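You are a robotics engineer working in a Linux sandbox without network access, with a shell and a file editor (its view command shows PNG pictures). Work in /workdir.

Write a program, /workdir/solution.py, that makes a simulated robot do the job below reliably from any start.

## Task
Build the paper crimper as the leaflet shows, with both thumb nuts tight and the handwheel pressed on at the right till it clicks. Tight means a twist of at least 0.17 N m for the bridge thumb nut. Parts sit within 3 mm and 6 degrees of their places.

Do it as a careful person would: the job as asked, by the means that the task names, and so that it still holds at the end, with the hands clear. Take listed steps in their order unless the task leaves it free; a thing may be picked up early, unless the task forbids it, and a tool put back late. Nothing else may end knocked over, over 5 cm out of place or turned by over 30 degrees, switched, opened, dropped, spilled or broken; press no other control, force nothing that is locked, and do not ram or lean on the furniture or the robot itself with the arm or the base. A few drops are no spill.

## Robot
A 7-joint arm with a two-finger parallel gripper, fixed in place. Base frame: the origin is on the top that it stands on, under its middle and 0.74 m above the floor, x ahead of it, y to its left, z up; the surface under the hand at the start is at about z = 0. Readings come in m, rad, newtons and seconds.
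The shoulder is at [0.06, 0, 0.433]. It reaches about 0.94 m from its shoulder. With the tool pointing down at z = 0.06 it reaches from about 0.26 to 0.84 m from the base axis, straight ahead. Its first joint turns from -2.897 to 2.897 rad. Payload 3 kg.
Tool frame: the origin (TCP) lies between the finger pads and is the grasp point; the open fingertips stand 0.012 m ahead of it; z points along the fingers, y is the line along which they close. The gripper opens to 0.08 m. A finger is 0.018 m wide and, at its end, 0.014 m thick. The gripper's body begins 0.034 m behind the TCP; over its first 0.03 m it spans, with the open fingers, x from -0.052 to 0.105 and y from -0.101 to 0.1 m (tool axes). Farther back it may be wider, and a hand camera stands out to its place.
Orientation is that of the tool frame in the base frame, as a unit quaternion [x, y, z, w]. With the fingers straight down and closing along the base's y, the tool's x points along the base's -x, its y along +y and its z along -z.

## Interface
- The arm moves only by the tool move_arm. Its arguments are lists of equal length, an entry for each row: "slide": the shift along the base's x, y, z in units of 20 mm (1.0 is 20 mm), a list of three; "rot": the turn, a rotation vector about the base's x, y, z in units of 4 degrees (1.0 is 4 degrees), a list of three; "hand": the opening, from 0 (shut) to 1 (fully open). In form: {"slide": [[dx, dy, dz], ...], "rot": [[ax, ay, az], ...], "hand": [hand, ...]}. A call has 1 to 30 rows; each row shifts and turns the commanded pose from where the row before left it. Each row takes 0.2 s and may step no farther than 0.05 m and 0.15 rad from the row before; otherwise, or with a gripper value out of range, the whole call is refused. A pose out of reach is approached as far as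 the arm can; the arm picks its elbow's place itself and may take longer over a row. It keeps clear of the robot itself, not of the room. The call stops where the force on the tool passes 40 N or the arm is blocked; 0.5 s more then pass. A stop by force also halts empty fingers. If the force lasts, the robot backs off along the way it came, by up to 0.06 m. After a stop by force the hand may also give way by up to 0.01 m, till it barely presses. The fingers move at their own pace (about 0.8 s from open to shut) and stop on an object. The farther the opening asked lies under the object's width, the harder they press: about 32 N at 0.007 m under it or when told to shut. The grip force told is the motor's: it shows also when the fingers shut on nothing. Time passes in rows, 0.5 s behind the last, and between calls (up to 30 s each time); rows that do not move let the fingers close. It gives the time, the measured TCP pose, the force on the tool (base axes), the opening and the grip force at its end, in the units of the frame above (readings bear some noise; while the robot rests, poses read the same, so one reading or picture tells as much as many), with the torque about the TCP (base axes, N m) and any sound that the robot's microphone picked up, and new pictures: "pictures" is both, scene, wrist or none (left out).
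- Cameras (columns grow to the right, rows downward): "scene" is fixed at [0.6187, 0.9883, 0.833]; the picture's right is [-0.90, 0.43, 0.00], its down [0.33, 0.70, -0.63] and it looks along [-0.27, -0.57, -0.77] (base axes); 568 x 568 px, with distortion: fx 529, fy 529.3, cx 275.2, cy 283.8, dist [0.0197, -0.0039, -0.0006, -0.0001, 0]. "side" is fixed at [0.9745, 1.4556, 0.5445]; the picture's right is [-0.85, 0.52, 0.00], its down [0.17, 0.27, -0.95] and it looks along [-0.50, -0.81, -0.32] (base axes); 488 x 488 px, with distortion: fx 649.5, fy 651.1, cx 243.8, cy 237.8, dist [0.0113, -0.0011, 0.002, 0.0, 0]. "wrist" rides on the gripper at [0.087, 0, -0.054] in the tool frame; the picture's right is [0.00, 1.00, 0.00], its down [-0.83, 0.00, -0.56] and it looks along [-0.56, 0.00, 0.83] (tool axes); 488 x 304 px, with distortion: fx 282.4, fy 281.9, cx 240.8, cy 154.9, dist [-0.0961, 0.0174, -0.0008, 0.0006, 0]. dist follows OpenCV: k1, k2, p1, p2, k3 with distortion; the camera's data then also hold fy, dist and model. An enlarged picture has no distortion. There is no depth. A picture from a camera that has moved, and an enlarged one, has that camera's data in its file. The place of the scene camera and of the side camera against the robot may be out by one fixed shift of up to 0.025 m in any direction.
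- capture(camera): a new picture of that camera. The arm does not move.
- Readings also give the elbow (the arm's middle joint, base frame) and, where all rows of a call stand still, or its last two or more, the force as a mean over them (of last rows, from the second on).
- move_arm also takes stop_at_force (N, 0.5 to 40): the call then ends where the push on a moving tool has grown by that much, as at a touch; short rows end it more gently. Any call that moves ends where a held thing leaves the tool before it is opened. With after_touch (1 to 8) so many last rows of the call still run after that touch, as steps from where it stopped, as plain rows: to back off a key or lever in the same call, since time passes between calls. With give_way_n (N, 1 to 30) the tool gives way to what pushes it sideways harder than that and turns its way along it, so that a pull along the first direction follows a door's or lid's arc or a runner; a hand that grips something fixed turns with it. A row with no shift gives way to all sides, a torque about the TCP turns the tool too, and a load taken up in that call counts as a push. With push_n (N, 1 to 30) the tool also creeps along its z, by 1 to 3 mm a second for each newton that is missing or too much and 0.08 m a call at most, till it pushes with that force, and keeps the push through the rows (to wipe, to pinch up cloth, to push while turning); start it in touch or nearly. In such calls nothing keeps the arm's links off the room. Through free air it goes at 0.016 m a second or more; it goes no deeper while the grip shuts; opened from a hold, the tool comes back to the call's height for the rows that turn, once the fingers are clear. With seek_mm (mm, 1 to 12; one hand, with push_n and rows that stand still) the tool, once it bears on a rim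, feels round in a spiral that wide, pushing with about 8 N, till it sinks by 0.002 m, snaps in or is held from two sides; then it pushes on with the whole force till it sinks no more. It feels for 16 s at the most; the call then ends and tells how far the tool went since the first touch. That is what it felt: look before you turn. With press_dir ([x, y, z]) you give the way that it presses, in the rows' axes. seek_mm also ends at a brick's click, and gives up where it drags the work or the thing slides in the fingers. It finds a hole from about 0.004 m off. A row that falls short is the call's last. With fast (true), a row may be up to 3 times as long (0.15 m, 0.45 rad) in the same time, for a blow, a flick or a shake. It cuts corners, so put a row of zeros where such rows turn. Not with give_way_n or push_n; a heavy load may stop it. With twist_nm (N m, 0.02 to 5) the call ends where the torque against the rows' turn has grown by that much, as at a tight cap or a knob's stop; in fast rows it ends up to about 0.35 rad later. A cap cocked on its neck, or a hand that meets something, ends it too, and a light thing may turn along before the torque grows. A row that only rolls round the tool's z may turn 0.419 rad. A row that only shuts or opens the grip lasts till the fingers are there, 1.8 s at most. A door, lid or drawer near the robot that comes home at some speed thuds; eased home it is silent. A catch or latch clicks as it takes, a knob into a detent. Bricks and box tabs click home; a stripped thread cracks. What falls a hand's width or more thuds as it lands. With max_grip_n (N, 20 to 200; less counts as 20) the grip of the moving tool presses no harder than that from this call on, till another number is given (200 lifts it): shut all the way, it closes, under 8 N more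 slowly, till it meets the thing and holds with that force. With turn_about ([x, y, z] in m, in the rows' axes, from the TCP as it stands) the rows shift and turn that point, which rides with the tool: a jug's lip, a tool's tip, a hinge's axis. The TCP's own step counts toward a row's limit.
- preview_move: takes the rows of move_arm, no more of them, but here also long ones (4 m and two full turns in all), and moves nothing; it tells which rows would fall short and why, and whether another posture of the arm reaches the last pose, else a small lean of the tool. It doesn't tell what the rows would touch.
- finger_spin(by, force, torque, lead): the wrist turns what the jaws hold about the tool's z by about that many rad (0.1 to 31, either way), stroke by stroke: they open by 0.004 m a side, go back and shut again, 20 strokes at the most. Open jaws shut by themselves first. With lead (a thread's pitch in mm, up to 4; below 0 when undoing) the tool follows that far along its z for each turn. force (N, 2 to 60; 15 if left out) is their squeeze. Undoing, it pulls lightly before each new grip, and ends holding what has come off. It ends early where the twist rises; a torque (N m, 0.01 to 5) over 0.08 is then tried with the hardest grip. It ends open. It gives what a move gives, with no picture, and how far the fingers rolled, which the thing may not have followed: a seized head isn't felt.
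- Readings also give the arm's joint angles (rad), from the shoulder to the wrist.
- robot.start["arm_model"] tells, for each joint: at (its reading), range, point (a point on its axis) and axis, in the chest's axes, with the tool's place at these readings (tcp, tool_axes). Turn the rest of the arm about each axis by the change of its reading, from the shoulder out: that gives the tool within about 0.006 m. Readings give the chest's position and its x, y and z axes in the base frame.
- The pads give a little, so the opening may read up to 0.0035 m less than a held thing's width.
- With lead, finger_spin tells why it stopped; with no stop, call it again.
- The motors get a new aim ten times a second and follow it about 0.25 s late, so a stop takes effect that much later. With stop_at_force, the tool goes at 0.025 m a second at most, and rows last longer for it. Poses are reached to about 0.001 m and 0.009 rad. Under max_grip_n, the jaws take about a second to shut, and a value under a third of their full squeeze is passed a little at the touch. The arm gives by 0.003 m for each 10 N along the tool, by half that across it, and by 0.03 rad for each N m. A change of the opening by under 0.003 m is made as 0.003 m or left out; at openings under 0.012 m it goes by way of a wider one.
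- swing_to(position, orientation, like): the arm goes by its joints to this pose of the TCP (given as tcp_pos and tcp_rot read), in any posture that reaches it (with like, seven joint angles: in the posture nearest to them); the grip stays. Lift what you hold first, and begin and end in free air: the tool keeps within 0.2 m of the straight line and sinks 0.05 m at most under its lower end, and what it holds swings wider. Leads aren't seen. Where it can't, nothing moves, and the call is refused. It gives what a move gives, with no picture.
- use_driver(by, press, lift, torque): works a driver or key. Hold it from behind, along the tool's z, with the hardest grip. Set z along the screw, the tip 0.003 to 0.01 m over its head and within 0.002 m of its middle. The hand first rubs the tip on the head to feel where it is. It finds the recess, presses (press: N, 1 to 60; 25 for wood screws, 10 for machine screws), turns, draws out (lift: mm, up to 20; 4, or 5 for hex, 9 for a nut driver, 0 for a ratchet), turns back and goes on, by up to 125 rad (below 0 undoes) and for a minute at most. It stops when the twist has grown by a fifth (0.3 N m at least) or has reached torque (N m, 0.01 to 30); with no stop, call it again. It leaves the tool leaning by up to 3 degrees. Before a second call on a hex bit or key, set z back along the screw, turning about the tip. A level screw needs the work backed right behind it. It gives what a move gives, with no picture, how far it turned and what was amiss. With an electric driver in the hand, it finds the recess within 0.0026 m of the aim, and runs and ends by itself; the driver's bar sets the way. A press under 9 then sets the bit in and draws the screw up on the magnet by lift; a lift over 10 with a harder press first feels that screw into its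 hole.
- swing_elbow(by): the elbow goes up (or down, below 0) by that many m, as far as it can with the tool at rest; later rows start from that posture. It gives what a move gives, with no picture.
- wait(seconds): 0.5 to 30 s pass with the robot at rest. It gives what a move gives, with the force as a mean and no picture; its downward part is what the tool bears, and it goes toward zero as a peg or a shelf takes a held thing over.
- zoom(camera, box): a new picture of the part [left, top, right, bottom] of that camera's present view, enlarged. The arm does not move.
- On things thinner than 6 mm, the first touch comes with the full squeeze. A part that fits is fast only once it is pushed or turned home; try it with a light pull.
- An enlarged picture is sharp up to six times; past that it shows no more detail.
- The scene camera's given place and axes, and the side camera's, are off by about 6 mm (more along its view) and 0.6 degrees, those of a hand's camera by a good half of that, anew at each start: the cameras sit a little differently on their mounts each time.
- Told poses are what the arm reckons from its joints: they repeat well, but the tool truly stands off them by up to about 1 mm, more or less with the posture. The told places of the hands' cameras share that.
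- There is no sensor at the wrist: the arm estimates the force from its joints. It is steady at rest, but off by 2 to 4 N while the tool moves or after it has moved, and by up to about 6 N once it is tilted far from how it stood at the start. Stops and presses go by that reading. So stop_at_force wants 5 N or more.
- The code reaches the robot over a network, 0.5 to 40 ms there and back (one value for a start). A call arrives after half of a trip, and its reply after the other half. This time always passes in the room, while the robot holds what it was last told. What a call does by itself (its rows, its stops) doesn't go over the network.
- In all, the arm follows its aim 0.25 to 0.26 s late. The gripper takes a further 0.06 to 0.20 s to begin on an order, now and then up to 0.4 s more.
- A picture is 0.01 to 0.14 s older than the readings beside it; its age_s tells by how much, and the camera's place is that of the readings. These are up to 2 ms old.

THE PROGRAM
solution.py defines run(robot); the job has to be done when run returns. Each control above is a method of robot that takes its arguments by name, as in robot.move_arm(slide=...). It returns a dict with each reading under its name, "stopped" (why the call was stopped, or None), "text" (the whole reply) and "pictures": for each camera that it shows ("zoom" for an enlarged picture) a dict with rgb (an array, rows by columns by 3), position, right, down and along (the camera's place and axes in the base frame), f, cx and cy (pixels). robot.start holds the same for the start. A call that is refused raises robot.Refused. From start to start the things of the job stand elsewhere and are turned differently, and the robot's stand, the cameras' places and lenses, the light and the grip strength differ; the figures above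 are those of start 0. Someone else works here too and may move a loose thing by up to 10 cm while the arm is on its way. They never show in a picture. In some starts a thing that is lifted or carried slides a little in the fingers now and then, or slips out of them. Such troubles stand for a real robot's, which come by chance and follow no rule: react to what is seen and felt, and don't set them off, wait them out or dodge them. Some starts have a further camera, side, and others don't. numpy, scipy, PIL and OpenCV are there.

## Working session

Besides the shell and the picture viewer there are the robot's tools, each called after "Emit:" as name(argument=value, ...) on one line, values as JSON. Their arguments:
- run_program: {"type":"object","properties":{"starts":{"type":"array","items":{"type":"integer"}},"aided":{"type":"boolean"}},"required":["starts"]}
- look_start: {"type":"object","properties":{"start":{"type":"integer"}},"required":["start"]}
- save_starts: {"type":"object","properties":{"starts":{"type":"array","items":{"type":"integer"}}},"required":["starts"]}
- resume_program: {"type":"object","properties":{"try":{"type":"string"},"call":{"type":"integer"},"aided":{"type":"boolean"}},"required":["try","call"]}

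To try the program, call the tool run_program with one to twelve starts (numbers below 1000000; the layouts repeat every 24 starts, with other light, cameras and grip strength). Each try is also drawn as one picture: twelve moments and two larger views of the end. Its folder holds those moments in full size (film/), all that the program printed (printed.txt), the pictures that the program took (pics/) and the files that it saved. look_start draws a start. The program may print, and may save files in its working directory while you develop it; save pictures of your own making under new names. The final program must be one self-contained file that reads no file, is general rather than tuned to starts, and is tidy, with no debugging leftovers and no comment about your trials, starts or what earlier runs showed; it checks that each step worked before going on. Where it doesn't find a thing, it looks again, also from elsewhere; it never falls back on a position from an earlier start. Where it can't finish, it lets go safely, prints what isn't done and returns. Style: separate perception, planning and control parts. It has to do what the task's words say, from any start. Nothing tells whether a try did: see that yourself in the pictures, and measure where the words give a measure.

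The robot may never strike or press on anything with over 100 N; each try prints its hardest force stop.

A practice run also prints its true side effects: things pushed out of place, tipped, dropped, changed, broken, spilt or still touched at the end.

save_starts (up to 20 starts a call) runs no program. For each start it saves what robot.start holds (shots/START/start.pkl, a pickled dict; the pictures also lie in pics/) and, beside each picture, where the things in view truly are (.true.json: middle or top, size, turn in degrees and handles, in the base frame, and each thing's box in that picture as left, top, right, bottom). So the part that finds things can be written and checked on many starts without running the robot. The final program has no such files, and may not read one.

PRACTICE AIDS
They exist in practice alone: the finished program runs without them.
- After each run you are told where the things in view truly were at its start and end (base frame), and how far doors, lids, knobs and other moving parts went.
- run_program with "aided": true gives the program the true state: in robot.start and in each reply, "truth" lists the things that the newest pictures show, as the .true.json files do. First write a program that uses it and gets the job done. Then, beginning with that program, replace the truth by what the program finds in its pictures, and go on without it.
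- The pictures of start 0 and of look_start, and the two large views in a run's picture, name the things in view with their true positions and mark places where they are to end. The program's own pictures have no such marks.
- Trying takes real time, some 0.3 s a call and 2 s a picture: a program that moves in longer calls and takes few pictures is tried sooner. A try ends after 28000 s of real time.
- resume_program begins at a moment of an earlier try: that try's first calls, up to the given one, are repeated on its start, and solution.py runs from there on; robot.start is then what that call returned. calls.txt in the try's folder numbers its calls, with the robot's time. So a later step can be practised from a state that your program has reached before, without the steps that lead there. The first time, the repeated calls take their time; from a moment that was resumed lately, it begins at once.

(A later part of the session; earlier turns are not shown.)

```bash
cd /workdir; cat src/e_world.py; cat dev/tail.py; ls dev
```

```text
# ================================================================================================
# Perception: the cameras, and what is known of the bench
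# ================================================================================================

class Eyes:
    """The cameras, with what has been learnt of their mounts and colours."""

    def __init__(self, robot, tool):
        self.robot = robot
        self.lenses = robot.start["pictures"]
        self.corrections = {name: np.eye(4) for name in self.lenses}
        self.mat_colours = {}
        self.told_mount = inverse(tool) @ camera_pose(self.lenses["wrist"])

    @property
    def mount(self):
        """The wrist camera in the tool frame."""
        return self.told_mount @ self.corrections["wrist"]

    def whole(self, name):
        picture = self.robot.capture(camera=name)["pictures"][name]
        if name not in self.mat_colours:
            mask = blue_mask(picture["rgb"])
            if mask.sum() < 3000:
                raise Setback(f"the {name} camera doesn't see the mat")
            self.mat_colours[name] = np.median(logarithm(picture["rgb"])[mask], axis=0)
        return View.of(picture, self.corrections[name], self.mat_colours[name])

    def enlarged(self, name, corner, far_corner):
        size = np.array(self.lenses[name]["rgb"].shape[1::-1])
        half = np.clip((far_corner - corner) / 2, size / 12, size / 2)
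        middle = np.clip((corner + far_corner) / 2, half, size - half)
        box = [int(value) for value in (*(middle - half), *(middle + half))]
        picture = self.robot.zoom(camera=name, box=box)["pictures"]["zoom"]
        return View.of(picture, self.corrections[name], self.mat_colours[name])

    def close_up(self, tool, points, margin):
        """The wrist camera's picture of these points and a margin (in m) around them."""
        lens = self.lenses["wrist"]
        whole = View(lens["rgb"], tool @ self.mount, lens["f"], (lens["cx"], lens["cy"]), None)
        pixels, depths = whole.project(points)
        margins = margin * whole.focal / np.maximum(depths, 0.05)[:, None]
        corners = [(pixels - margins).min(0), (pixels + margins).max(0)]
        return self.enlarged("wrist", *np.clip(corners, 0, whole.size))

    def mosaic(self, name, whole, points):
        """A fixed camera's picture, sharpened by enlarged tiles wherever it shows the points."""
        side = 0.4 * whole.size[0]
        pixels = whole.project(points)[0]
        pixels = pixels[whole.shows(pixels, 0)]
        tiles = []
        while len(pixels) > 0.01 * len(points) and len(tiles) < 8:
            starts = np.linspace(0, whole.size[0] - side, 13)
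            corners = grid(starts, starts)
            inside = (np.abs(pixels - corners[:, None] - side / 2) < side / 2 - 3).all(2)
            best = (inside @ (1 / np.maximum(inside.sum(0), 1))).argmax()
            tiles.append(self.enlarged(name, corners[best], corners[best] + side))
            pixels = pixels[~inside[best]]
        return whole.sharpened(tiles) if tiles else whole


@dataclass(eq=False)
class Thing:
    kind: Kind
    pose: np.ndarray
    quality: float = 1.0      # how sure it is that the thing is there
    doubt: float = 0.0        # how far its place may be off

    @property
    def middle(self):
        return carry(self.pose, self.kind.shape.middle)

    @property
    def corners(self):
        return carry(self.pose, self.kind.shape.corners)

    def overlaps(self, other):
        mine, theirs = (thing.kind.boxes.placed(thing.pose) for thing in (self, other))
        return min(mine.distances(other.middle).min(), theirs.distances(self.middle).min()) < 2 * MM


class World:
    """Where the things on the bench are, as far as the cameras have shown it."""

    def __init__(self):
        self.mat = self.leaflet = self.frame = None
        self.done = 0                 # how many of the steps are done
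        self.loose = []
        self.ruled_out = []           # what a close look showed not to be there
        self.strikes = []             # things that the jaws didn't get, once for each time
        self.stray = None             # the place from which a part has gone, till it is looked for
        self.bare = np.zeros((0, 3))  # places on the mat, with the radius that is free around them

    def things(self, apart_from=None):
        return [thing for thing in (self.frame, self.leaflet, *self.loose)
                if thing not in (None, apart_from)]

    def blockers(self, apart_from=None):
        """What can hide things from a camera."""
        return [(PLINTH_BODY, np.eye(4)), (RAIL_BODY, self.mat),
                *[(thing.kind.shape, thing.pose) for thing in self.things(apart_from)]]

    def obstacles(self, apart_from=None):
        """What the hand has to keep clear of, beside the mat and the table."""
        boxes = PLINTH_BOXES + (STAND_BOXES + SURROUNDINGS).placed(self.mat)
        if self.leaflet is None:
            boxes += LEAFLET_STRIP.placed(self.mat)
        for thing in self.things(apart_from):
            boxes += thing.kind.boxes.grown(thing.doubt).placed(thing.pose)
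        return boxes

    @contextmanager
    def without(self, things):
        """Leaves these loose things out for a while, to plan as if they were gone."""
        loose, self.loose = self.loose, [thing for thing in self.loose if thing not in things]
        try:
            yield
        finally:
            self.loose = loose

    def neighbours(self, thing, radius):
        """The other loose things near a thing, the nearest first."""
        distances = {other: np.linalg.norm(other.middle - thing.middle) for other in self.loose}
        return [other for other in sorted(self.loose, key=distances.get)
                if other is not thing and distances[other] < radius]

    def steps_left(self, kind):
        return [step for step in STEPS[self.done:] if step.kind is kind]

    def leads(self, kind):
        """Where things of this kind seem to be, the likeliest first. Two strikes put one out."""
        leads = [thing for thing in self.loose
                 if thing.kind is kind and sum(map(thing.overlaps, self.strikes)) < 2]
        return sorted(leads, key=lambda thing: -thing.quality)

    def rule_out(self, thing):
        self.loose.remove(thing)
        self.ruled_out.append(thing)
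        self.stray = thing.middle

    def note_step_done(self):
        self.strikes.clear()
        self.done += 1
        self.frame.kind = assembly(self.done)
        self.loose = [thing for thing in self.loose if self.steps_left(thing.kind)]

    def off_mat(self, place):
        return (np.abs(carry(inverse(self.mat), place)[:2]) - MAT_HALF).max()

    def floors(self, thing):
        """The heights on which a thing may rest where it is."""
        frame = self.frame.kind.boxes.placed(self.frame.pose)
        if frame.distances(thing.middle * (1, 1, 0.01)).min() < 0.01:
            return [MAT_TOP, MAT_TOP + FRAME_FLOOR]
        outside = self.off_mat(thing.middle)
        on_mat = sorted({MAT_TOP, MAT_TOP + thing.kind.stand})
        return [0.0] * int(outside > -0.012) + on_mat * int(outside < 0.012)

    def likelihood(self, kind, placing):
        """Parts are mostly on the mat, and mostly upright."""
        return ((1 - 0.3 * ramp(self.off_mat(placing[:3, 3]), 0.03, 0.12))
                * (1 - 0.15 * (kind.tilt(placing) > 25)))

    def read_bench(self, view):
        """Finds the mat and the leaflet in a fixed camera's picture."""
        mat = find_mat(view)
        if mat is None:
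            raise Setback("the mat isn't seen")
        leaflet = find_leaflet(view, mat)
        self.leaflet = None if leaflet is None else Thing(LEAFLET, leaflet, doubt=0.018)
        behind = np.zeros(3) if leaflet is None else leaflet[:3, 3]
        self.mat = mat if carry(inverse(mat), behind)[1] > 0 else mat @ HALF_TURN

    def read_frame(self, view, spots, doubt):
        """Searches a picture for the frame, and tells whether it is there."""
        kind = assembly(self.done)
        fits = [found for found in search(view, kind, spots, places=2) if found.support > 0.4]
        if fits:
            found = fits[0].pose
            place = view.ground(view.project(found[None, :3, 3])[0], MAT_TOP)[0]
            level = pose(place) @ turned(UP, heading(found[:3, 0]))
            self.frame = Thing(kind, level, doubt=doubt)
        return bool(fits)

    def read_parts(self, view, kind, spots, floor=MAT_TOP):
        """Searches a picture for loose parts of a kind."""
        wanted = len(self.steps_left(kind))
        fits = search(view, kind, spots, self.blockers(), wanted + 2, floor)
        leads = [Thing(kind, found.pose, found.quality * self.likelihood(kind, found.pose), 3 * MM)
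                 for found in fits]
        for lead in sorted(leads, key=lambda thing: -thing.quality):
            known = self.things() + [thing for thing in self.ruled_out if thing.kind is kind]
            enough = 0.3 if len(self.leads(kind)) < wanted else 0.7
            if lead.quality > enough and not any(map(lead.overlaps, known)):
                self.loose.append(lead)

    def read_all_parts(self, view):
        """Searches a fixed camera's picture anew for all the parts that are still wanted."""
        self.loose, self.stray = [], None
        for kind in filter(self.steps_left, PART_KINDS):
            self.read_parts(view, kind, spots_on(self.mat, 0.1, search_step(kind)))

    def read_bare_places(self, view):
        cell = 4 * MM
        local = grid(spread(MAT_HALF[0] + cell, cell), spread(MAT_HALF[1] + cell, cell), [MAT_TOP])
        points = carry(self.mat, local)
        blue = view.read(view.colours["blue"], view.project(points)[0]) > 0.3
        blue = blue.astype(np.uint8).reshape(len(np.unique(local[:, 0])), -1)
        room = cv2.distanceTransform(cv2.medianBlur(blue, 3), cv2.DIST_L2, 5).ravel() * cell
        self.bare = np.column_stack([points[:, :2], room])[room > 0.02][::3]




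# ---------------- DEV ONLY ----------------
import pickle, time, sys, os, traceback
KN = {k.name: k for k in PART_KINDS + [FRAME, MAT, LEAFLET]}; LEAFLET_BODY = LEAFLET.shape
class _Pick(pickle.Pickler):
    def persistent_id(s, o):
        if isinstance(o, Kind): return ('k', o.name) if KN[o.name] is o else ('a', next(n for n in range(12) if assembly(n) is o))
        if isinstance(o, Step) and o in STEPS: return ('s', STEPS.index(o))
        if isinstance(o, Spy): return ('r', 0)
        if isinstance(o, type) and o.__name__ in globals() and globals()[o.__name__] is o: return ('c', o.__name__)
        if isinstance(o, Body):
            for n, k in KN.items():
                if k.shape is o: return ('b', n)
            for n, v in globals().items():
                if v is o: return ('c', n)
            return ('as', next(n for n in range(12) if assembly(n).shape is o))
    def reducer_override(s, o):
        if isinstance(o, View): return View, (o.rgb, o.camera, o.focal, o.centre, o.mat_colour)
        return NotImplemented
class _Unpick(pickle.Unpickler):
    def persistent_load(s, p):
        return {'k': lambda n: KN[n], 's': lambda i: STEPS[i], 'r': lambda _: SPY[0], 'c': lambda n: globals()[n], 'b': lambda n: KN[n].shape, 'a': assembly, 'as': lambda n: assembly(n).shape}[p[0]](p[1])
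def dump(o, f):
    with open(f, 'wb') as h: _Pick(h).dump(o)
def undump(f):
    with open(f, 'rb') as h: return _Unpick(h).load()
SPY = [None]; SW = []; FITS = []
class Spy:
    def __init__(s, r): s.r = r; s.start = r.start; s.Refused = r.Refused; s.n = 0; s.log = []; s.truth = r.start.get('truth'); s.t = 0; s.q = np.array(r.start['joint angles'])
    def __getattr__(s, name):
        def call(**kw):
            s.n += 1
            try: o = getattr(s.r, name)(**kw)
            except s.Refused as e:
                print(f'  #{s.n} REFUSED {name} {e}'); s.log.append((name, kw, str(e))); raise
            s.log.append((name, kw, {k: v for k, v in o.items() if k != 'pictures'}))
            if o.get('truth'): s.truth = o['truth']
            if name == 'swing_to': SW.append((round(o['time_s'] - s.t, 1), round(np.abs(np.array(o['joint angles']) - s.q).max(), 2), round(np.abs(np.array(o['joint angles']) - kw['like']).max(), 2)))
            s.t = o.get('time_s', s.t); s.q = np.array(o.get('joint angles', s.q))
            extra = [l for l in o['text'].split('\n') if not any(l.strip().startswith(k) for k in ('time_s', 'tcp_', 'ft_', 'gripper_w', 'grasp_f', 'joint', 'elbow', 'chest', 'mean force', 'every row', 'hardest', 'stops so far', 'joints allow', 'stopped'))]
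            if name not in ('zoom', 'capture') and (extra or o['stopped']):
                print(f"  #{s.n} {name} {({k: v for k, v in kw.items() if k not in ('slide', 'rot', 'hand', 'pictures', 'position', 'like', 'orientation')})} z{o.get('tcp_pos', [0]*3)[2]} f{o.get('ft_force')} w{o.get('gripper_width')} {('tz%s q7 %s' % (o['ft_torque'][2], o['joint angles'][6])) if 'twist_nm' in kw else ''} {str(o['stopped']).replace('stopped in ', '')[:42]} {' '.join(extra)[:300]}")
            return o
        return call
def _wrap_fit(name):
    f = globals()[name]
    def g(*a, **k):
        t0 = time.time(); r = f(*a, **k)
        views = a[0] if isinstance(a[0], list) else [a[0]]
        kind = a[1].kind if name == 'refit_seated' else a[1]
        ref = a[2] @ a[1].seat if name == 'refit_seated' else a[2] @ a[3] if name == 'refit_held' else a[2]
        axes = a[2] if name in ('refit_held', 'refit_seated') else np.eye(4)
        d = difference(ref, r.pose); d[:3] = carry(r.pose, kind.shape.middle) - carry(ref, kind.shape.middle)
        d = np.r_[d[:3] @ axes[:3, :3] * 1e3, np.degrees(d[3:] @ axes[:3, :3])]
        print(f"  #{SPY[0].n} [{len(FITS)}] {name[6:]} {kind.name.split()[-1]} q{r.quality:.2f} (s{r.support:.2f} c{r.colour:.2f} v{r.seen:.2f} e{r.explained:.0f}) d{' '.join(f'{x:.1f}' for x in d)}" + (f" at {np.round(carry(r.pose, kind.shape.middle) * 1e3, 1)}" + f" up{np.round(r.pose[2, :3], 1)}" if name == 'refit_loose' else ''))
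        blockers = [x for x in a if isinstance(x, list) and x and isinstance(x[0], tuple)]
        FITS.append((name, views, kind, r.pose, blockers[0] if blockers else [], a))
        return r
    globals()[name] = g
IDS = []
_identify = identify
def identify(*a):
    r = _identify(*a); kind = a[1]; m = carry(r.pose, kind.shape.middle); tr = ''
    if SPY[0].truth:
        ts = [t for t in SPY[0].truth if kind.name.split()[-1] in t['name'].split()[-1] and kind.name.split()[-2:][0] in t['name']]
        if ts:
            t = min(ts, key=lambda t: np.linalg.norm(m - t['centre'])); tr = f"truth off {np.round((m - t['centre']) * 1e3)} tilt {t.get('tilt')} yaw {t.get('yaw')}"
    print(f"  #{SPY[0].n} ID{len(IDS)} {kind.name} q{r.quality:.2f} up{np.round(r.pose[2, :3], 1)} hd{heading(r.pose[:3, 0]):.0f} {tr}")
    IDS.append((a, r.pose, SPY[0].truth)); return r
def calib_report(b):
    sc = [1e3] * 3 + [57.3] * 3
    print('  calib wrist', np.round(difference(np.eye(4), b.eyes.corrections['wrist']) * sc, 2), 'scene', np.round(difference(np.eye(4), b.eyes.corrections['scene']) * sc, 1), 'frame', np.round(b.world.frame.middle * 1e3, 1), round(heading(b.world.frame.pose[:3, 0]), 1))
for _n in ('refit_frame', 'refit_loose', 'refit_held', 'refit_seated'): _wrap_fit(_n)
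def _wrap_method(name, show=lambda *a: ''):
    cls = Builder if hasattr(Builder, name) else Scout
    f = getattr(cls, name)
    def g(self, *a, **k):
        print(f"#{SPY[0].n} t{SPY[0].t:.0f} {name} {show(self, *a)}")
        if name == 'do' and a[0] is STEPS[0]: calib_report(self.scout)
        if name in ('do', 'tighten', 'enter'): dump((self, name, a), f'state_{SPY[0].n}.pkl')
        try: return f(self, *a, **k)
        except Setback: raise
        except Exception:
            if name in ('do', 'prepare', 'finish'): print(' ' + traceback.format_exc().replace('\n', '\n '))
            raise
    setattr(cls, name, g)
def desc(T): return f"p{np.degrees(np.arcsin(T[2,0])):.0f} r{np.degrees(np.arcsin(T[2,1])):.0f}"
_wrap_method('do', lambda s, st: f'===== {s.world.done} {st.kind.name}')
_wrap_method('take', lambda s, th, p, *r: f"{th.kind.name} {desc(p.tool)} w{p.width*1e3:.0f} {np.round(carry(p.in_hand, np.array(th.kind.waist) * MM)[::2] * 1e3)} c{p.cost:.1f}")
for _n in ('put_down', 'survey', 'confirm_frame', 'tighten', 'enter', 'prepare', 'finish'): _wrap_method(_n)
_run = run
def run(robot):
    SPY[0] = Spy(robot); t0 = time.time(); out = sys.stdout; sys.stdout = open('dev.txt', 'w', buffering=1)
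    try: DEV(SPY[0])
    except BaseException as e: print(' ' + traceback.format_exc().replace('\n', '\n ')); print('EXC', repr(e))
    import resource; print('MB', resource.getrusage(0).ru_maxrss >> 10, 'calls', SPY[0].n, 'sim', SPY[0].t, 'cpu', round(time.process_time()), 'wall', round(time.time() - t0))
    sys.stdout.close(); sys.stdout = out
    print(''.join(l[:150] for l in open('dev.txt') if l[0] not in ' #')[-900:])
    pickle.dump(SW, open('sw.pkl', 'wb')); dump(FITS, 'fits.pkl'); dump(IDS, 'ids.pkl'); pickle.dump(SPY[0].log, open('log.pkl', 'wb'))
def DEV(robot): _run(robot)
def resumed(robot, path):
    b, name, a = undump(path); b.arm.read(robot.start); print('resumed', name); return b, name, a
base.py
drop.py
e1.py
e2.py
e3.py
e4.py
e5.py
e6.py
fit0.py
go.py
hard.py
inner.py
kin.py
look.py
p21.py
prep.py
r1.py
r2.py
rake.py
rake2.py
s35.pkl
scan.py
tail.py
tuck.py
x.py
x1.py
x9.py
x_nut.py
```

```bash
cd /workdir; cat > dev/probe.py <<'E'
def run(robot):
    print(robot.start["text"][:900])
    robot.zoom(camera="wrist", box=[160, 110, 330, 216])
    robot.capture(camera="wrist")
E
cp dev/probe.py solution.py; sed -n 290,360p src/f_planning.py; grep -n "NUT\|LEAFLET" src/b_models.py
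```

```text
            return None
        start = self.kinematics.forward(joints[None])[0][0]
        ladders = self.ladder(start, joints), self.ladder(goal, goal_joints[0])
        at_ends = self.clearance(np.array([start, goal]), boxes, obstacles, 0.03) - 2 * MM
        elbow_room = self.elbow_room(np.array([joints, goal_joints[0]]), obstacles).min() - 5 * MM
        lowest = max(min(start[2, 3], goal[2, 3]) - 0.01, self.least_height)
        for room, height in itertools.product((0.025, 0.005), np.arange(lowest, 0.5, 0.03)):
            counts = [np.searchsorted(rungs[:, 2, 3], height) + 1 for rungs, _ in ladders]
            (rise, up), (fall, down) = [(rungs[:count], postures[:count])
                                        for (rungs, postures), count in zip(ladders, counts)]
            across = np.linspace(up[-1], down[-1], int(np.abs(up[-1] - down[-1]).max() / 0.04) + 2)
            halfway = [(part[1:] + part[:-1]) / 2 for part in (up, down)]
            postures = np.vstack([across, up, down, *halfway])
            tools = self.kinematics.forward(postures)[0]
            from_ends = np.linalg.norm(tools[:, None, :3, 3] - [start[:3, 3], goal[:3, 3]], axis=2)
            needed = np.minimum((at_ends + 6 * room * from_ends).min(1), room)
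            needed[:len(across)] = np.maximum(needed[:len(across)], 0.012)
            needed_by_arm = min(elbow_room, self.arm_room + room)
            if ((self.clearance(tools, boxes, obstacles, 0.03) >= needed).all()
                    and self.elbow_room(postures, obstacles).min() > needed_by_arm):
                swings = self.swings(up[-1], down[-1])
                ends = [*self.kinematics.forward(swings)[0][:-1], fall[-1]]
                return Route(list(rise[1:]), list(zip(ends, swings)), list(fall[-2::-1]))
        return None

    def parking(self, joints, eye):
        """Tool poses in which the arm hides little of the mat from a camera, the best first."""
        tools = np.array([turned(UP, bearing) @ pose((radius, 0, height)) @ POINTING_DOWN
                          for bearing, radius, height
                          in grid(spread(120, 15), (0.42, 0.55), (0.36, 0.48))])
        postures, strain = self.kinematics.solve(tools)
        hands = (tools[:, None] @ PALM_BOXES.poses)[..., :3, 3]
        bulk = np.hstack([self.kinematics.skeleton(postures), hands, tools[:, None, :3, 3]])
        rays = unit(np.insert(spots_on(self.world.mat, 0.08, 0.04), 2, 0, axis=1) - eye)
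        misses = np.linalg.norm(np.cross((bulk - eye)[:, :, None], rays), axis=-1).min(1)
        travel = np.abs(postures - joints)[:, :4].max(1)
        costs = strain + 20 * (misses < 0.11).mean(1) + 0.3 * travel
        roomy = hand_boxes(FULL_OPENING).gap(tools, self.world.obstacles(), 0.1) > 0.06
        return [tools[index] for index in np.argsort(costs) if roomy[index]]

    def viewpoints(self, joints, boxes, mount, thing, distance):
        """Tool poses from which the wrist camera sees a thing, the handiest first."""
        pitches, tools, costs = {20: 0, 0: 0.3, 35: 0.6, 50: 2, -15: 2}, [], []
        for yaw, pitch, stretch in itertools.product(range(0, 360, 20), pitches, (1, 1.3, 1.7)):
            tool = turned(UP, yaw) @ POINTING_DOWN @ turned(AXIS_Y, pitch)
            aim = carry(tool @ mount, UP * distance * stretch)
            tools.append(shifted(tool, thing.middle - aim))
            costs.append(pitches[pitch] + 1.5 * (stretch - 1))
        tools = np.array(tools)
        postures, strain = self.kinematics.solve(tools)
        gaps = self.clearance(tools, boxes, self.world.obstacles(), 0.04)
        costs += strain + 0.3 * np.abs(postures - joints).max(1) + np.where(gaps < 0.025, np.inf, 0)
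        filling, blockers = carry(thing.pose, thing.kind.shape.filling), self.world.blockers(thing)
        for index in np.flatnonzero(np.isfinite(costs)):
            eye = (tools[index] @ mount)[:3, 3]
            costs[index] += 5 * (1 - unhidden(filling, eye, blockers).mean())
        return [tools[index] for index in cheapest(costs)]

    # -- Grips -----------------------------------------------------------------------------------

    def handling(self, tools, grips, obstacles, least, roomy, most_lean=0.6):
        """What each tool pose (a column for each grip) costs: inf where it can't be."""
        lean, roll = 1 + tools[..., 2, 2], tools[..., 2, 1] ** 2
        costs = np.where((lean < most_lean) & (roll < 0.52), 3 * lean + 5 * roll, np.inf)
        mat = MAT.boxes.grown(np.array([3, 3, 0]) * MM).placed(self.world.mat)
        for opening in np.unique(grips.openings):
            hand = hand_boxes(opening)
            rows, columns = np.nonzero(np.isfinite(costs) & (grips.openings == opening))
            held = tools[rows, columns]
            above = np.minimum(hand.lowest(held), hand.gap(held, mat, 4 * MM))
            gaps = np.full(len(held), -1.0)
295:NUT = nut_kind()
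298:PART_KINDS = [BRIDGE, DRIVE_ROLLER, TOP_ROLLER, FEED_PLATE, WHEEL, NUT, BEARING, PRESSURE]
311:LEAFLET_STRIP = Boxes.of((-320, 320, 210, 560, 0, 270))     # kept clear of while it isn't found
315:LEAFLET_FACE = at_mm(0, -95, 2) @ turned(AXIS_X, 60)
316:LEAFLET_PATCHES = MM * np.array([
319:LEAFLET_LINES = MM * np.concatenate([grid(spread(200, 8), (8, 95.5, 183, 270.5), [0]),
322:LEAFLET = Kind("leaflet", "bright",
324:               Boxes.of((-210, 210, 0, 305, -60, 0)).placed(LEAFLET_FACE)
387:    *[Step(NUT, at_mm(s * POST_X, ROLLER_Y + s * STUD_Y, 107), from_above(32, 13), 6)
```

Emit:
resume_program(try="064_start37", call=242)

```text
start 37: the program ran to its end; ended at 411 s after 2 calls; force stops 0; side effects: crimp nut1 is still touched; picture: runs/065_start37/film.png
truly, at the start (base frame, m): paper crimper frame middle [0.439, -0.192, 0.064], turned -79.0 degrees; silver drive roller middle [0.678, -0.16, 0.024], turned -104.0 degrees; gold top roller middle [0.23, -0.16, 0.024], turned -88.0 degrees; white bearing block middle [0.225, -0.288, 0.02], turned 85.0 degrees; black pressure block middle [0.219, -0.217, 0.014], turned 35.0 degrees; white bearing block middle [0.652, -0.247, 0.02], turned -126.0 degrees; black pressure block middle [0.564, -0.226, 0.014], turned -130.0 degrees; silver bridge middle [0.25, -0.35, 0.017], turned 0.0 degrees; black feed plate middle [0.644, -0.412, 0.019], turned 7.0 degrees; bridge thumb nut middle [0.138, -0.275, 0.012], turned 78.0 degrees; bridge thumb nut middle [0.76, -0.269, 0.012], turned -83.0 degrees; black handwheel middle [0.726, -0.35, 0.034], turned 177.0 degrees; blue project board middle [0.45, -0.27, 0.011], turned 0.0 degrees
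truly, at the end (base frame, m): paper crimper frame middle [0.439, -0.192, 0.064], turned -79.0 degrees; silver drive roller middle [0.457, -0.197, 0.056], turned 11.0 degrees; gold top roller middle [0.455, -0.189, 0.084], turned 11.0 degrees; white bearing block middle [0.465, -0.239, 0.076], turned 101.0 degrees; black pressure block middle [0.446, -0.139, 0.098], turned 101.0 degrees; white bearing block middle [0.446, -0.139, 0.076], turned -79.0 degrees; black pressure block middle [0.466, -0.239, 0.098], turned 101.0 degrees; silver bridge middle [0.455, -0.189, 0.11], turned 101.0 degrees; black feed plate middle [0.644, -0.412, 0.019], turned 7.0 degrees; bridge thumb nut middle [0.138, -0.275, 0.012], turned 78.0 degrees; bridge thumb nut middle [0.485, -0.237, 0.128], turned 118.0 degrees; black handwheel middle [0.726, -0.35, 0.034], turned 178.0 degrees; blue project board middle [0.45, -0.27, 0.011], turned 0.0 degrees; paper crimper leaflet middle [0.516, 0.034, 0.133], turned -3.0 degrees
time_s: 411.3
tcp_pos: [0.4848, -0.2364, 0.1356]
tcp_rot: [0.91, -0.415, 0.002, 0.001]
ft_force: [0.1, 1.7, 1.3]
ft_torque: [-0.35, 0.12, 0.08]
gripper_width: 0.0238
grasp_force: 31.9
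joint angles: [-0.525, 0.431, 0.014, 2.417, -0.023, 0.29, -2.775]
elbow: [0.24, -0.103, 0.686]
joints allow a turn about the tool's z of: [5.585, -1.571]
chest position: [-0.0001, -0.0, 0.4331]
chest axes: [[1.0, 0.0, 0.0], [0.0, 1.0, 0.0], [0.0, 0.0, 1.0]]
stopped in row 5: the force on the tool changed by as much as was asked; the commanded pose now lies on the row's line, as far along as the tool got
```

Emit:
resume_program(try="064_start37", call=243)

```text
start 37: the program ran to its end; ended at 417 s after 2 calls; force stops 0; side effects: crimp nut1 is still touched; picture: runs/066_start37/film.png
truly, at the start (base frame, m): paper crimper frame middle [0.439, -0.192, 0.064], turned -79.0 degrees; silver drive roller middle [0.678, -0.16, 0.024], turned -104.0 degrees; gold top roller middle [0.23, -0.16, 0.024], turned -88.0 degrees; white bearing block middle [0.225, -0.288, 0.02], turned 85.0 degrees; black pressure block middle [0.219, -0.217, 0.014], turned 35.0 degrees; white bearing block middle [0.652, -0.247, 0.02], turned -126.0 degrees; black pressure block middle [0.564, -0.226, 0.014], turned -130.0 degrees; silver bridge middle [0.25, -0.35, 0.017], turned 0.0 degrees; black feed plate middle [0.644, -0.412, 0.019], turned 7.0 degrees; bridge thumb nut middle [0.138, -0.275, 0.012], turned 78.0 degrees; bridge thumb nut middle [0.76, -0.269, 0.012], turned -83.0 degrees; black handwheel middle [0.726, -0.35, 0.034], turned 177.0 degrees; blue project board middle [0.45, -0.27, 0.011], turned 0.0 degrees
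truly, at the end (base frame, m): paper crimper frame middle [0.439, -0.192, 0.064], turned -79.0 degrees; silver drive roller middle [0.457, -0.197, 0.056], turned 11.0 degrees; gold top roller middle [0.455, -0.189, 0.084], turned 11.0 degrees; white bearing block middle [0.465, -0.239, 0.076], turned 101.0 degrees; white bearing block middle [0.446, -0.139, 0.076], turned -79.0 degrees; black pressure block middle [0.466, -0.239, 0.098], turned 101.0 degrees; silver bridge middle [0.455, -0.189, 0.11], turned 101.0 degrees; black feed plate middle [0.644, -0.412, 0.019], turned 7.0 degrees; bridge thumb nut middle [0.138, -0.275, 0.012], turned 78.0 degrees; bridge thumb nut middle [0.485, -0.234, 0.128], turned -100.0 degrees; black handwheel middle [0.726, -0.35, 0.034], turned 178.0 degrees; blue project board middle [0.45, -0.27, 0.011], turned 0.0 degrees; paper crimper leaflet middle [0.516, 0.034, 0.133], turned -3.0 degrees
time_s: 417.3
tcp_pos: [0.4852, -0.2349, 0.1356]
tcp_rot: [0.686, 0.728, -0.002, 0.003]
ft_force: [0.3, 1.6, 0.0]
ft_torque: [-0.33, 0.14, -0.02]
gripper_width: 0.0238
grasp_force: 31.9
joint angles: [0.272, 0.576, -0.66, 2.356, 0.852, 0.45, 0.408]
elbow: [0.292, 0.012, 0.663]
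joints allow a turn about the tool's z of: [1.92, -5.411]
chest position: [-0.0001, -0.0, 0.4331]
chest axes: [[1.0, 0.0, 0.0], [0.0, 1.0, 0.0], [0.0, 0.0, 1.0]]
```

Emit:
resume_program(try="064_start37", call=244)

```text
start 37: the program ran to its end; ended at 419 s after 2 calls; force stops 0; side effects: none; picture: runs/067_start37/film.png
truly, at the start (base frame, m): paper crimper frame middle [0.439, -0.192, 0.064], turned -79.0 degrees; silver drive roller middle [0.678, -0.16, 0.024], turned -104.0 degrees; gold top roller middle [0.23, -0.16, 0.024], turned -88.0 degrees; white bearing block middle [0.225, -0.288, 0.02], turned 85.0 degrees; black pressure block middle [0.219, -0.217, 0.014], turned 35.0 degrees; white bearing block middle [0.652, -0.247, 0.02], turned -126.0 degrees; black pressure block middle [0.564, -0.226, 0.014], turned -130.0 degrees; silver bridge middle [0.25, -0.35, 0.017], turned 0.0 degrees; black feed plate middle [0.644, -0.412, 0.019], turned 7.0 degrees; bridge thumb nut middle [0.138, -0.275, 0.012], turned 78.0 degrees; bridge thumb nut middle [0.76, -0.269, 0.012], turned -83.0 degrees; black handwheel middle [0.726, -0.35, 0.034], turned 177.0 degrees; blue project board middle [0.45, -0.27, 0.011], turned 0.0 degrees
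truly, at the end (base frame, m): paper crimper frame middle [0.439, -0.192, 0.064], turned -79.0 degrees; silver drive roller middle [0.457, -0.197, 0.056], turned 11.0 degrees; gold top roller middle [0.456, -0.189, 0.084], turned 11.0 degrees; white bearing block middle [0.466, -0.239, 0.076], turned 101.0 degrees; white bearing block middle [0.446, -0.139, 0.076], turned -79.0 degrees; black pressure block middle [0.466, -0.239, 0.098], turned 101.0 degrees; silver bridge middle [0.455, -0.189, 0.11], turned 101.0 degrees; black feed plate middle [0.644, -0.412, 0.019], turned 7.0 degrees; bridge thumb nut middle [0.138, -0.275, 0.012], turned 78.0 degrees; bridge thumb nut middle [0.592, -0.137, 0.019], turned -70.0 degrees; black handwheel middle [0.726, -0.35, 0.034], turned 178.0 degrees; blue project board middle [0.45, -0.27, 0.011], turned 0.0 degrees; paper crimper leaflet middle [0.516, 0.034, 0.133], turned -3.0 degrees
time_s: 418.6
tcp_pos: [0.4852, -0.2349, 0.1355]
tcp_rot: [0.685, 0.728, -0.002, 0.003]
ft_force: [0.7, 1.9, 0.0]
mean force: [0.55, 1.79, -0.02]
ft_torque: [-0.31, 0.13, -0.02]
gripper_width: 0.0346
grasp_force: 0.0
joint angles: [0.272, 0.576, -0.66, 2.356, 0.852, 0.45, 0.407]
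elbow: [0.292, 0.0119, 0.663]
joints allow a turn about the tool's z of: [1.92, -5.411]
chest position: [-0.0001, -0.0, 0.4331]
chest axes: [[1.0, 0.0, 0.0], [0.0, 1.0, 0.0], [0.0, 0.0, 1.0]]
heard: thud
```

```bash
cd /workdir; cp bak/solution_final1.py solution.py; sed -n 150,403p src/b_models.py
```

```text
    def foot(self, placing):
        """The height of its lowest point."""
        return placing[2, 3] - self.depth(placing[2, :3])

    def alike(self, placing):
        return [placing] + [placing @ twin for twin in self.twins]

    def nearest(self, placing, reference):
        """Of the poses in which it looks as in this one, the one turned least from a reference."""
        twins = self.alike(placing)
        if self.spindle is not None:
            turns = [difference(twin, reference)[3:] @ twin[:3, :3] for twin in twins]
            twins = [twin @ pose(turn=self.spindle * (turn @ self.spindle))
                     for twin, turn in zip(twins, turns)]
        return min(twins, key=lambda twin: apart(twin, reference)[1])

    def tilt(self, placing):
        """By how many degrees it is tilted from the way that it stands in the crimper."""
        if self.spindle is not None:
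            rise = np.clip(placing[2, :3] @ self.spindle, -1, 1)
            return abs(np.degrees(np.arcsin(rise)) - 90 * self.spindle[2])
        cosine = max(twin[2, 2] for twin in self.alike(placing))
        return np.degrees(np.arccos(np.clip(cosine, -1, 1)))

    def mismatch(self, first, second):
        """By how many m and degrees two poses of it differ, as far as that shows."""
        distance = np.linalg.norm(carry(first - second, self.shape.middle))
        turns = [first[:3, :3].T @ other[:3, :3] for other in self.alike(second)]
        cosine = max((np.trace(turn) - 1) / 2 if self.spindle is None
                     else self.spindle @ turn @ self.spindle for turn in turns)
        return distance, np.degrees(np.arccos(np.clip(cosine, -1, 1)))

    def matches(self, first, second):
        distance, angle = self.mismatch(first, second)
        return distance < 2.5 * MM and angle < 7


ROLLER_Y = 17.5       # mm from the frame's middle to the line of the rollers
POST_X = 51.0
STUD_Y = 19.0
SOCKET_Y = -32.5
THREAD_PITCH = 1.0 * MM
FRAME_FLOOR = 16.1 * MM
MAT_TOP = 6 * MM
MAT_HALF = np.array([0.38, 0.16])
HALF_TURN = turned(UP, 180)


def fork(x0, x1, half, floor, mouth, top, flare, y=0.0):
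    """The two prongs beside a slot that takes a roller's shaft."""
    outline = [(5.3, floor), (half, floor), (half, top), (flare, top), (5.3, mouth)]
    return [prism_x(x0, x1, [(y + side * d, z) for d, z in outline]) for side in SIDES]


def frame_kind():
    y, k = ROLLER_Y, SOCKET_Y
    solids = [cushion(75, 67.5, 2.4, 16.1, 3.8), cuboid(-20, 20, k - 13, k + 13, 16.1, 43.8)]
    spans = [(-75, 75, -67.5, 67.5, 0, 16.1), (-20, 20, k - 13, k + 13, 16, 59.6)]
    for s in SIDES:
        solids.append(cuboid(s * 43.1, s * 58.8, y - 25.9, y + 25.9, 16.1, 44.7))
        solids += fork(s * 43.1, s * 58.8, 25.9, 44.7, 52.6, 55.4, 7.7, y)
        spans.append((s * 43.1, s * 58.8, y - 26, y + 26, 16, 55.4))
        for t in SIDES:
            solids.append(stack(*[(z, s * (46.5 + dx), s * (55.4 - dx), y + t * inner, y + t * 25.9)
                                  for z, dx, inner in [(55.4, 0, 10.3), (97.9, 0, 10.3),
                                                       (100, 1.05, 12.2)]]))
            spans.append((s * 46.5, s * 55.5, y + t * 10.3, y + t * 26, 55, 100))
        solids.append(lathe([(100, 3), (114.4, 3), (116, 2)], (s * POST_X, y + s * STUD_Y, 0)))
        spans.append((s * 48, s * 54, y + s * 16, y + s * 22, 100, 116))
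        solids.append(prism_y(k - 13, k + 13, [(s * x, z) for x, z in [
            (12.5, 43.8), (20, 43.8), (20, 59.6), (13.6, 59.6), (12.5, 58.2)]]))
        solids.append(prism_x(-12.5, 12.5, [(k + s * d, z) for d, z in [
            (5.45, 43.8), (13, 43.8), (13, 59.6), (6.55, 59.6), (5.45, 58.2)]]))
    return Kind("frame", "red", Shape(solids, spacing=2.5), Boxes.of(*spans), [UP])


def roller_kind(name, colour, right_end, twins):
    """A fluted roller along x with the given profiles of shaft at its right end."""
    left_end = [(-62, 4.4), (-61.4, 4.95), (-41.8, 4.95)]
    profiles = [[(-41.8, 13.7), (41.8, 13.7)], left_end, *right_end]
    shape = Shape([lathe(profile, along_x=True) for profile in profiles], spacing=1.2)
    boxes = Boxes.of((-42, 42, -14, 14, -14, 14), (-62, right_end[-1][-1][0], -5, 5, -5, 5))
    return Kind(name, colour, shape, boxes, [UP], twins, AXIS_X, 4 * MM, {1: 28})


def bearing_kind():
    solids = []
    for x0, x1, half in [(-4.95, 4.95, 9.95), (4.95, 8, 14), (-8, -4.95, 14)]:
        solids += [cuboid(x0, x1, -half, half, 0, 17.4), *fork(x0, x1, half, 17.4, 25.9, 28, 7.2)]
    return Kind("white bearing block", "bright", Shape(solids, spacing=0.8),
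                Boxes.of((-8, 8, -14, 14, 0, 28)), [UP, AXIS_X, AXIS_Y, -UP], [HALF_TURN],
                widths={0: 16, 1: 28}, waist=(0, 0, 14))


def pressure_kind():
    solids = [cuboid(-5, 5, -9.9, 9.9, 0, 16)]
    solids += [cuboid(5 * s, 8 * s, -14, 14, 0, 16) for s in SIDES]
    flips = [at_mm(z=16) @ turned(axis, 180) for axis in (AXIS_X, AXIS_Y)]
    return Kind("black pressure block", "black", Shape(solids, spacing=0.7),
                Boxes.of((-8, 8, -14, 14, 0, 16)), [UP, AXIS_X, AXIS_Y], [HALF_TURN, *flips],
                widths={0: 16, 1: 28}, waist=(0, 0, 8))


def bridge_kind():
    plate = np.concatenate([rounded(66, 27, 6.8, z) for z in (0, 7)])
    holes = [lathe([(z, 3)], (s * POST_X, s * STUD_Y, 0)) for s in SIDES for z in (0, 7)]
    return Kind("silver bridge", "bright", Shape([plate], holes, spacing=1.2),
                Boxes.of((-66, 66, -27, 27, 0, 7)), [UP, -UP], [HALF_TURN], stand=7.5 * MM,
                widths={1: 54}, waist=(0, 0, 3.5))


def nut_kind():
    solids = [lathe([(2.4, 11.95), (12, 11.55)]), lathe([(0, 7), (2.4, 7)])]
    shape = Shape(solids, [lathe([(z, 3.2)]) for z in (0, 12)], spacing=0.7)
    return Kind("thumb nut", "gold", shape, Boxes.of((-12, 12, -12, 12, 0, 12)), [UP, AXIS_X, -UP],
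                [], UP, widths={1: 24.5}, waist=(0, 0, 7))


def feed_kind():
    solids = [cuboid(-28, 28, -30, 30, 15.5, 19.3), cuboid(-12, 12, -5, 5, 0, 15.5)]
    solids += [cuboid(25 * s, 28 * s, -30, 30, 19.3, 25) for s in SIDES]
    boxes = Boxes.of((-28, 28, -30, 30, 15.5, 25), (-12, 12, -5, 5, 0, 15.5))
    lines = [stack((19.3, x - 0.3, x + 0.3, -27.5, 27.5))[[0, 1, 3, 2]] for x in (-19.05, 0, 19.05)]
    tipped = unit(np.array([0, 15.5, 25]))
    return Kind("feed plate", "black", Shape(solids, lines, 1.2), boxes, [UP, tipped, -UP],
                [HALF_TURN], widths={0: 56, 1: 60}, waist=(0, 0, 20))


def wheel_kind():
    disc = lathe([(-4, 23), (-2, 24.7), (10, 24.7), (12, 23)], along_x=True)
    hub = lathe([(-12, 10), (-4, 10)], along_x=True)
    shape = Shape([disc, hub], [lathe([(-12, 4.2)], along_x=True)])
    boxes = Boxes.of((-4, 12, -25, 25, -25, 25), (-12, -4, -10, 10, -10, 10))
    return Kind("handwheel", "black", shape, boxes, [UP, -AXIS_X, AXIS_X], [], AXIS_X, 3 * MM,
                {1: 50}, (4, 0, 0))


FRAME = frame_kind()
DRIVE_ROLLER = roller_kind("silver drive roller", "bright",
                           [[(41.8, 4.95), (66, 4.95)], [(66, 4), (75, 4), (78, 3)]], [])
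TOP_ROLLER = roller_kind("gold top roller", "gold", [[(41.8, 4.95), (61.4, 4.95), (62, 4.4)]],
                         [HALF_TURN])
BEARING = bearing_kind()
PRESSURE = pressure_kind()
BRIDGE = bridge_kind()
NUT = nut_kind()
FEED_PLATE = feed_kind()
WHEEL = wheel_kind()
PART_KINDS = [BRIDGE, DRIVE_ROLLER, TOP_ROLLER, FEED_PLATE, WHEEL, NUT, BEARING, PRESSURE]

# The mat, with the rails and stands that are fixed on it, the leaflet on its +y side, and the tub
# and two walls around it.
MAT_SPAN = (-380, 380, -160, 160, 0, 6)
MAT = Kind("mat", "blue", Shape([cuboid(*MAT_SPAN)], spacing=8), Boxes.of(MAT_SPAN), [UP])
RAIL_SPANS = [(150, 188, y - 2.5, y + 2.5, 6, 22) for y in (-88, -66)]
STAND_BOXES = Boxes.of(*RAIL_SPANS).grown(2 * MM) + Boxes.of(
    (190, 250, 98, 122, 6, 15), (-250, -190, 98, 122, 6, 15), (-240, -160, -100, -60, 6, 15),
    (272, 288, -96.5, -63.5, 6, 14))
RAIL_BODY = Body([cuboid(*span) for span in RAIL_SPANS])
SURROUNDINGS = Boxes.of((465, 800, 80, 500, 0, 200), (-1200, -665, -1500, 1500, 0, 1500),
                        (-1200, 1500, 560, 1200, 0, 1500))
LEAFLET_STRIP = Boxes.of((-320, 320, 210, 560, 0, 270))     # kept clear of while it isn't found

# The leaflet leans back from its lower edge. It is found by the red patches of its drawings,
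# and measured by the lines that are ruled between them.
LEAFLET_FACE = at_mm(0, -95, 2) @ turned(AXIS_X, 60)
LEAFLET_PATCHES = MM * np.array([
    (-150, 207), (-46, 203), (55, 201), (156, 201), (-148, 112), (-47, 111), (54, 111),
    (150, 104), (-186, 22), (-19, 30), (96, 25), (148, 25)])
LEAFLET_LINES = MM * np.concatenate([grid(spread(200, 8), (8, 95.5, 183, 270.5), [0]),
                                     grid(spread(202, 101), range(100, 270, 5), [0]),
                                     grid((-202, -101, 50.5, 202), range(12, 92, 5), [0])])
LEAFLET = Kind("leaflet", "bright",
               Shape([prism_x(-210, 210, [(-96, 0), (58, 265), (97, 0)])], spacing=9),
               Boxes.of((-210, 210, 0, 305, -60, 0)).placed(LEAFLET_FACE)
               + Boxes.of((-210, 210, 55, 97, 0, 265)), [UP])

# The robot's own plinth, column and post, in the base frame.
PLINTH_SPANS = [(-150, 150, -125, 215, 68, 102), (-100, 125, -75, 75, 0, 330),
                (-210, -100, 120, 220, 100, 1200)]
PLINTH_BOXES = Boxes.of(*PLINTH_SPANS)
PLINTH_BODY = Body([cuboid(*span) for span in PLINTH_SPANS])

# The hand, in the tool frame. A finger is given as it stands with the jaws shut.
FULL_OPENING = 0.08
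PLAY = 10 * MM        # how much wider than a thing the jaws open
POINTING_DOWN = turned(AXIS_Y, 180)
FINGERTIP = 12 * MM
PAD_HALF = 9 * MM
FINGER_BODY = Body([stack((11, -9.5, 9.5, 0.1, 14.5), (-8, -10, 10, 0.1, 16),
                          (-24, -12, 12, 0.1, 27), (-36, -12, 12, 0.1, 27))])
FINGER_BOXES = Boxes.of((-9, 9, 0, 14, -8, 12), (-10, 10, 0, 21, -18, -8),
                        (-10.5, 10.5, 0, 26, -34, -18))
CAMERA_BOXES = (
    Boxes.of((-28, 28, -6, 6, -6, 6)).placed(at_mm(56, 0, -83.5) @ turned(AXIS_Y, -25.6))
    + Boxes.of((-14, 14, -14, 14, -14, 14)).placed(at_mm(94, 0, -66) @ turned(AXIS_Y, -34)))
PALM_BOXES = Boxes.of((-22, 22, -102, 102, -52, -34), (-27, 27, -102, 102, -78, -52),
                      (-32, 32, -102, 102, -105, -78), (-52, -20, -17, 17, -88, -48),
                      (-44, 44, -48, 96, -210, -105), (-52, 52, -52, 52, -290, -170)) + CAMERA_BOXES


def finger_poses(opening):
    return [side @ pose((0, opening / 2, 0)) for side in (np.eye(4), HALF_TURN)]


def hand_boxes(opening):
    first, second = finger_poses(opening)
    return PALM_BOXES + FINGER_BOXES.placed(first) + FINGER_BOXES.placed(second)


@dataclass(eq=False)
class Step:
    """One picture of the leaflet: a part, its seat in the frame and its way there."""
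    kind: Kind
    seat: np.ndarray
    way: list                 # mm from the seat, in the frame's axes: where the part halts
    short: float = 0.3        # mm short of the seat at which the part is set in

    @property
    def outward(self):
        return unit(self.way[-1])

    def stations(self, seat):
        """The poses on the way, then the one in which the part is set in."""
        return [at_mm(*offset) @ seat for offset in (*self.way, self.outward * self.short)]


def from_above(*heights):
    return np.outer(heights, UP)


STEPS = [
    Step(DRIVE_ROLLER, at_mm(0, ROLLER_Y, 49.65), from_above(85, 23)),
    *[Step(BEARING, at_mm(s * POST_X, ROLLER_Y, 55.4), from_above(75, 49), 1.5) for s in SIDES],
    Step(TOP_ROLLER, at_mm(0, ROLLER_Y, 77.7), from_above(58, 23)),
    *[Step(PRESSURE, at_mm(s * POST_X, ROLLER_Y, 83.4), from_above(46, 21), 2.5) for s in SIDES],
    Step(BRIDGE, at_mm(0, ROLLER_Y, 100), from_above(38, 20)),
    *[Step(NUT, at_mm(s * POST_X, ROLLER_Y + s * STUD_Y, 107), from_above(32, 13), 6)
      for s in SIDES],
    Step(FEED_PLATE, at_mm(0, SOCKET_Y, 43.9), np.array([(0, -12, 62), (0, -12, 22), (0, 0, 22)])),
    Step(WHEEL, at_mm(78, ROLLER_Y, 49.65), np.array([(30, 0, 100), (30, 0, 0), (17, 0, 0)]), 0),
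]


@cache
def assembly(count):
    """The frame with the parts of the first steps in it, as one kind of thing."""
    solids, boxes = [hull.points / MM for hull in FRAME.shape.hulls], FRAME.boxes
    for step in STEPS[:count]:
        solids += [carry(step.seat, hull.points) / MM for hull in step.kind.shape.hulls]
        boxes += step.kind.boxes.placed(step.seat)
    return replace(FRAME, shape=Shape(solids, spacing=2.5), boxes=boxes)
```

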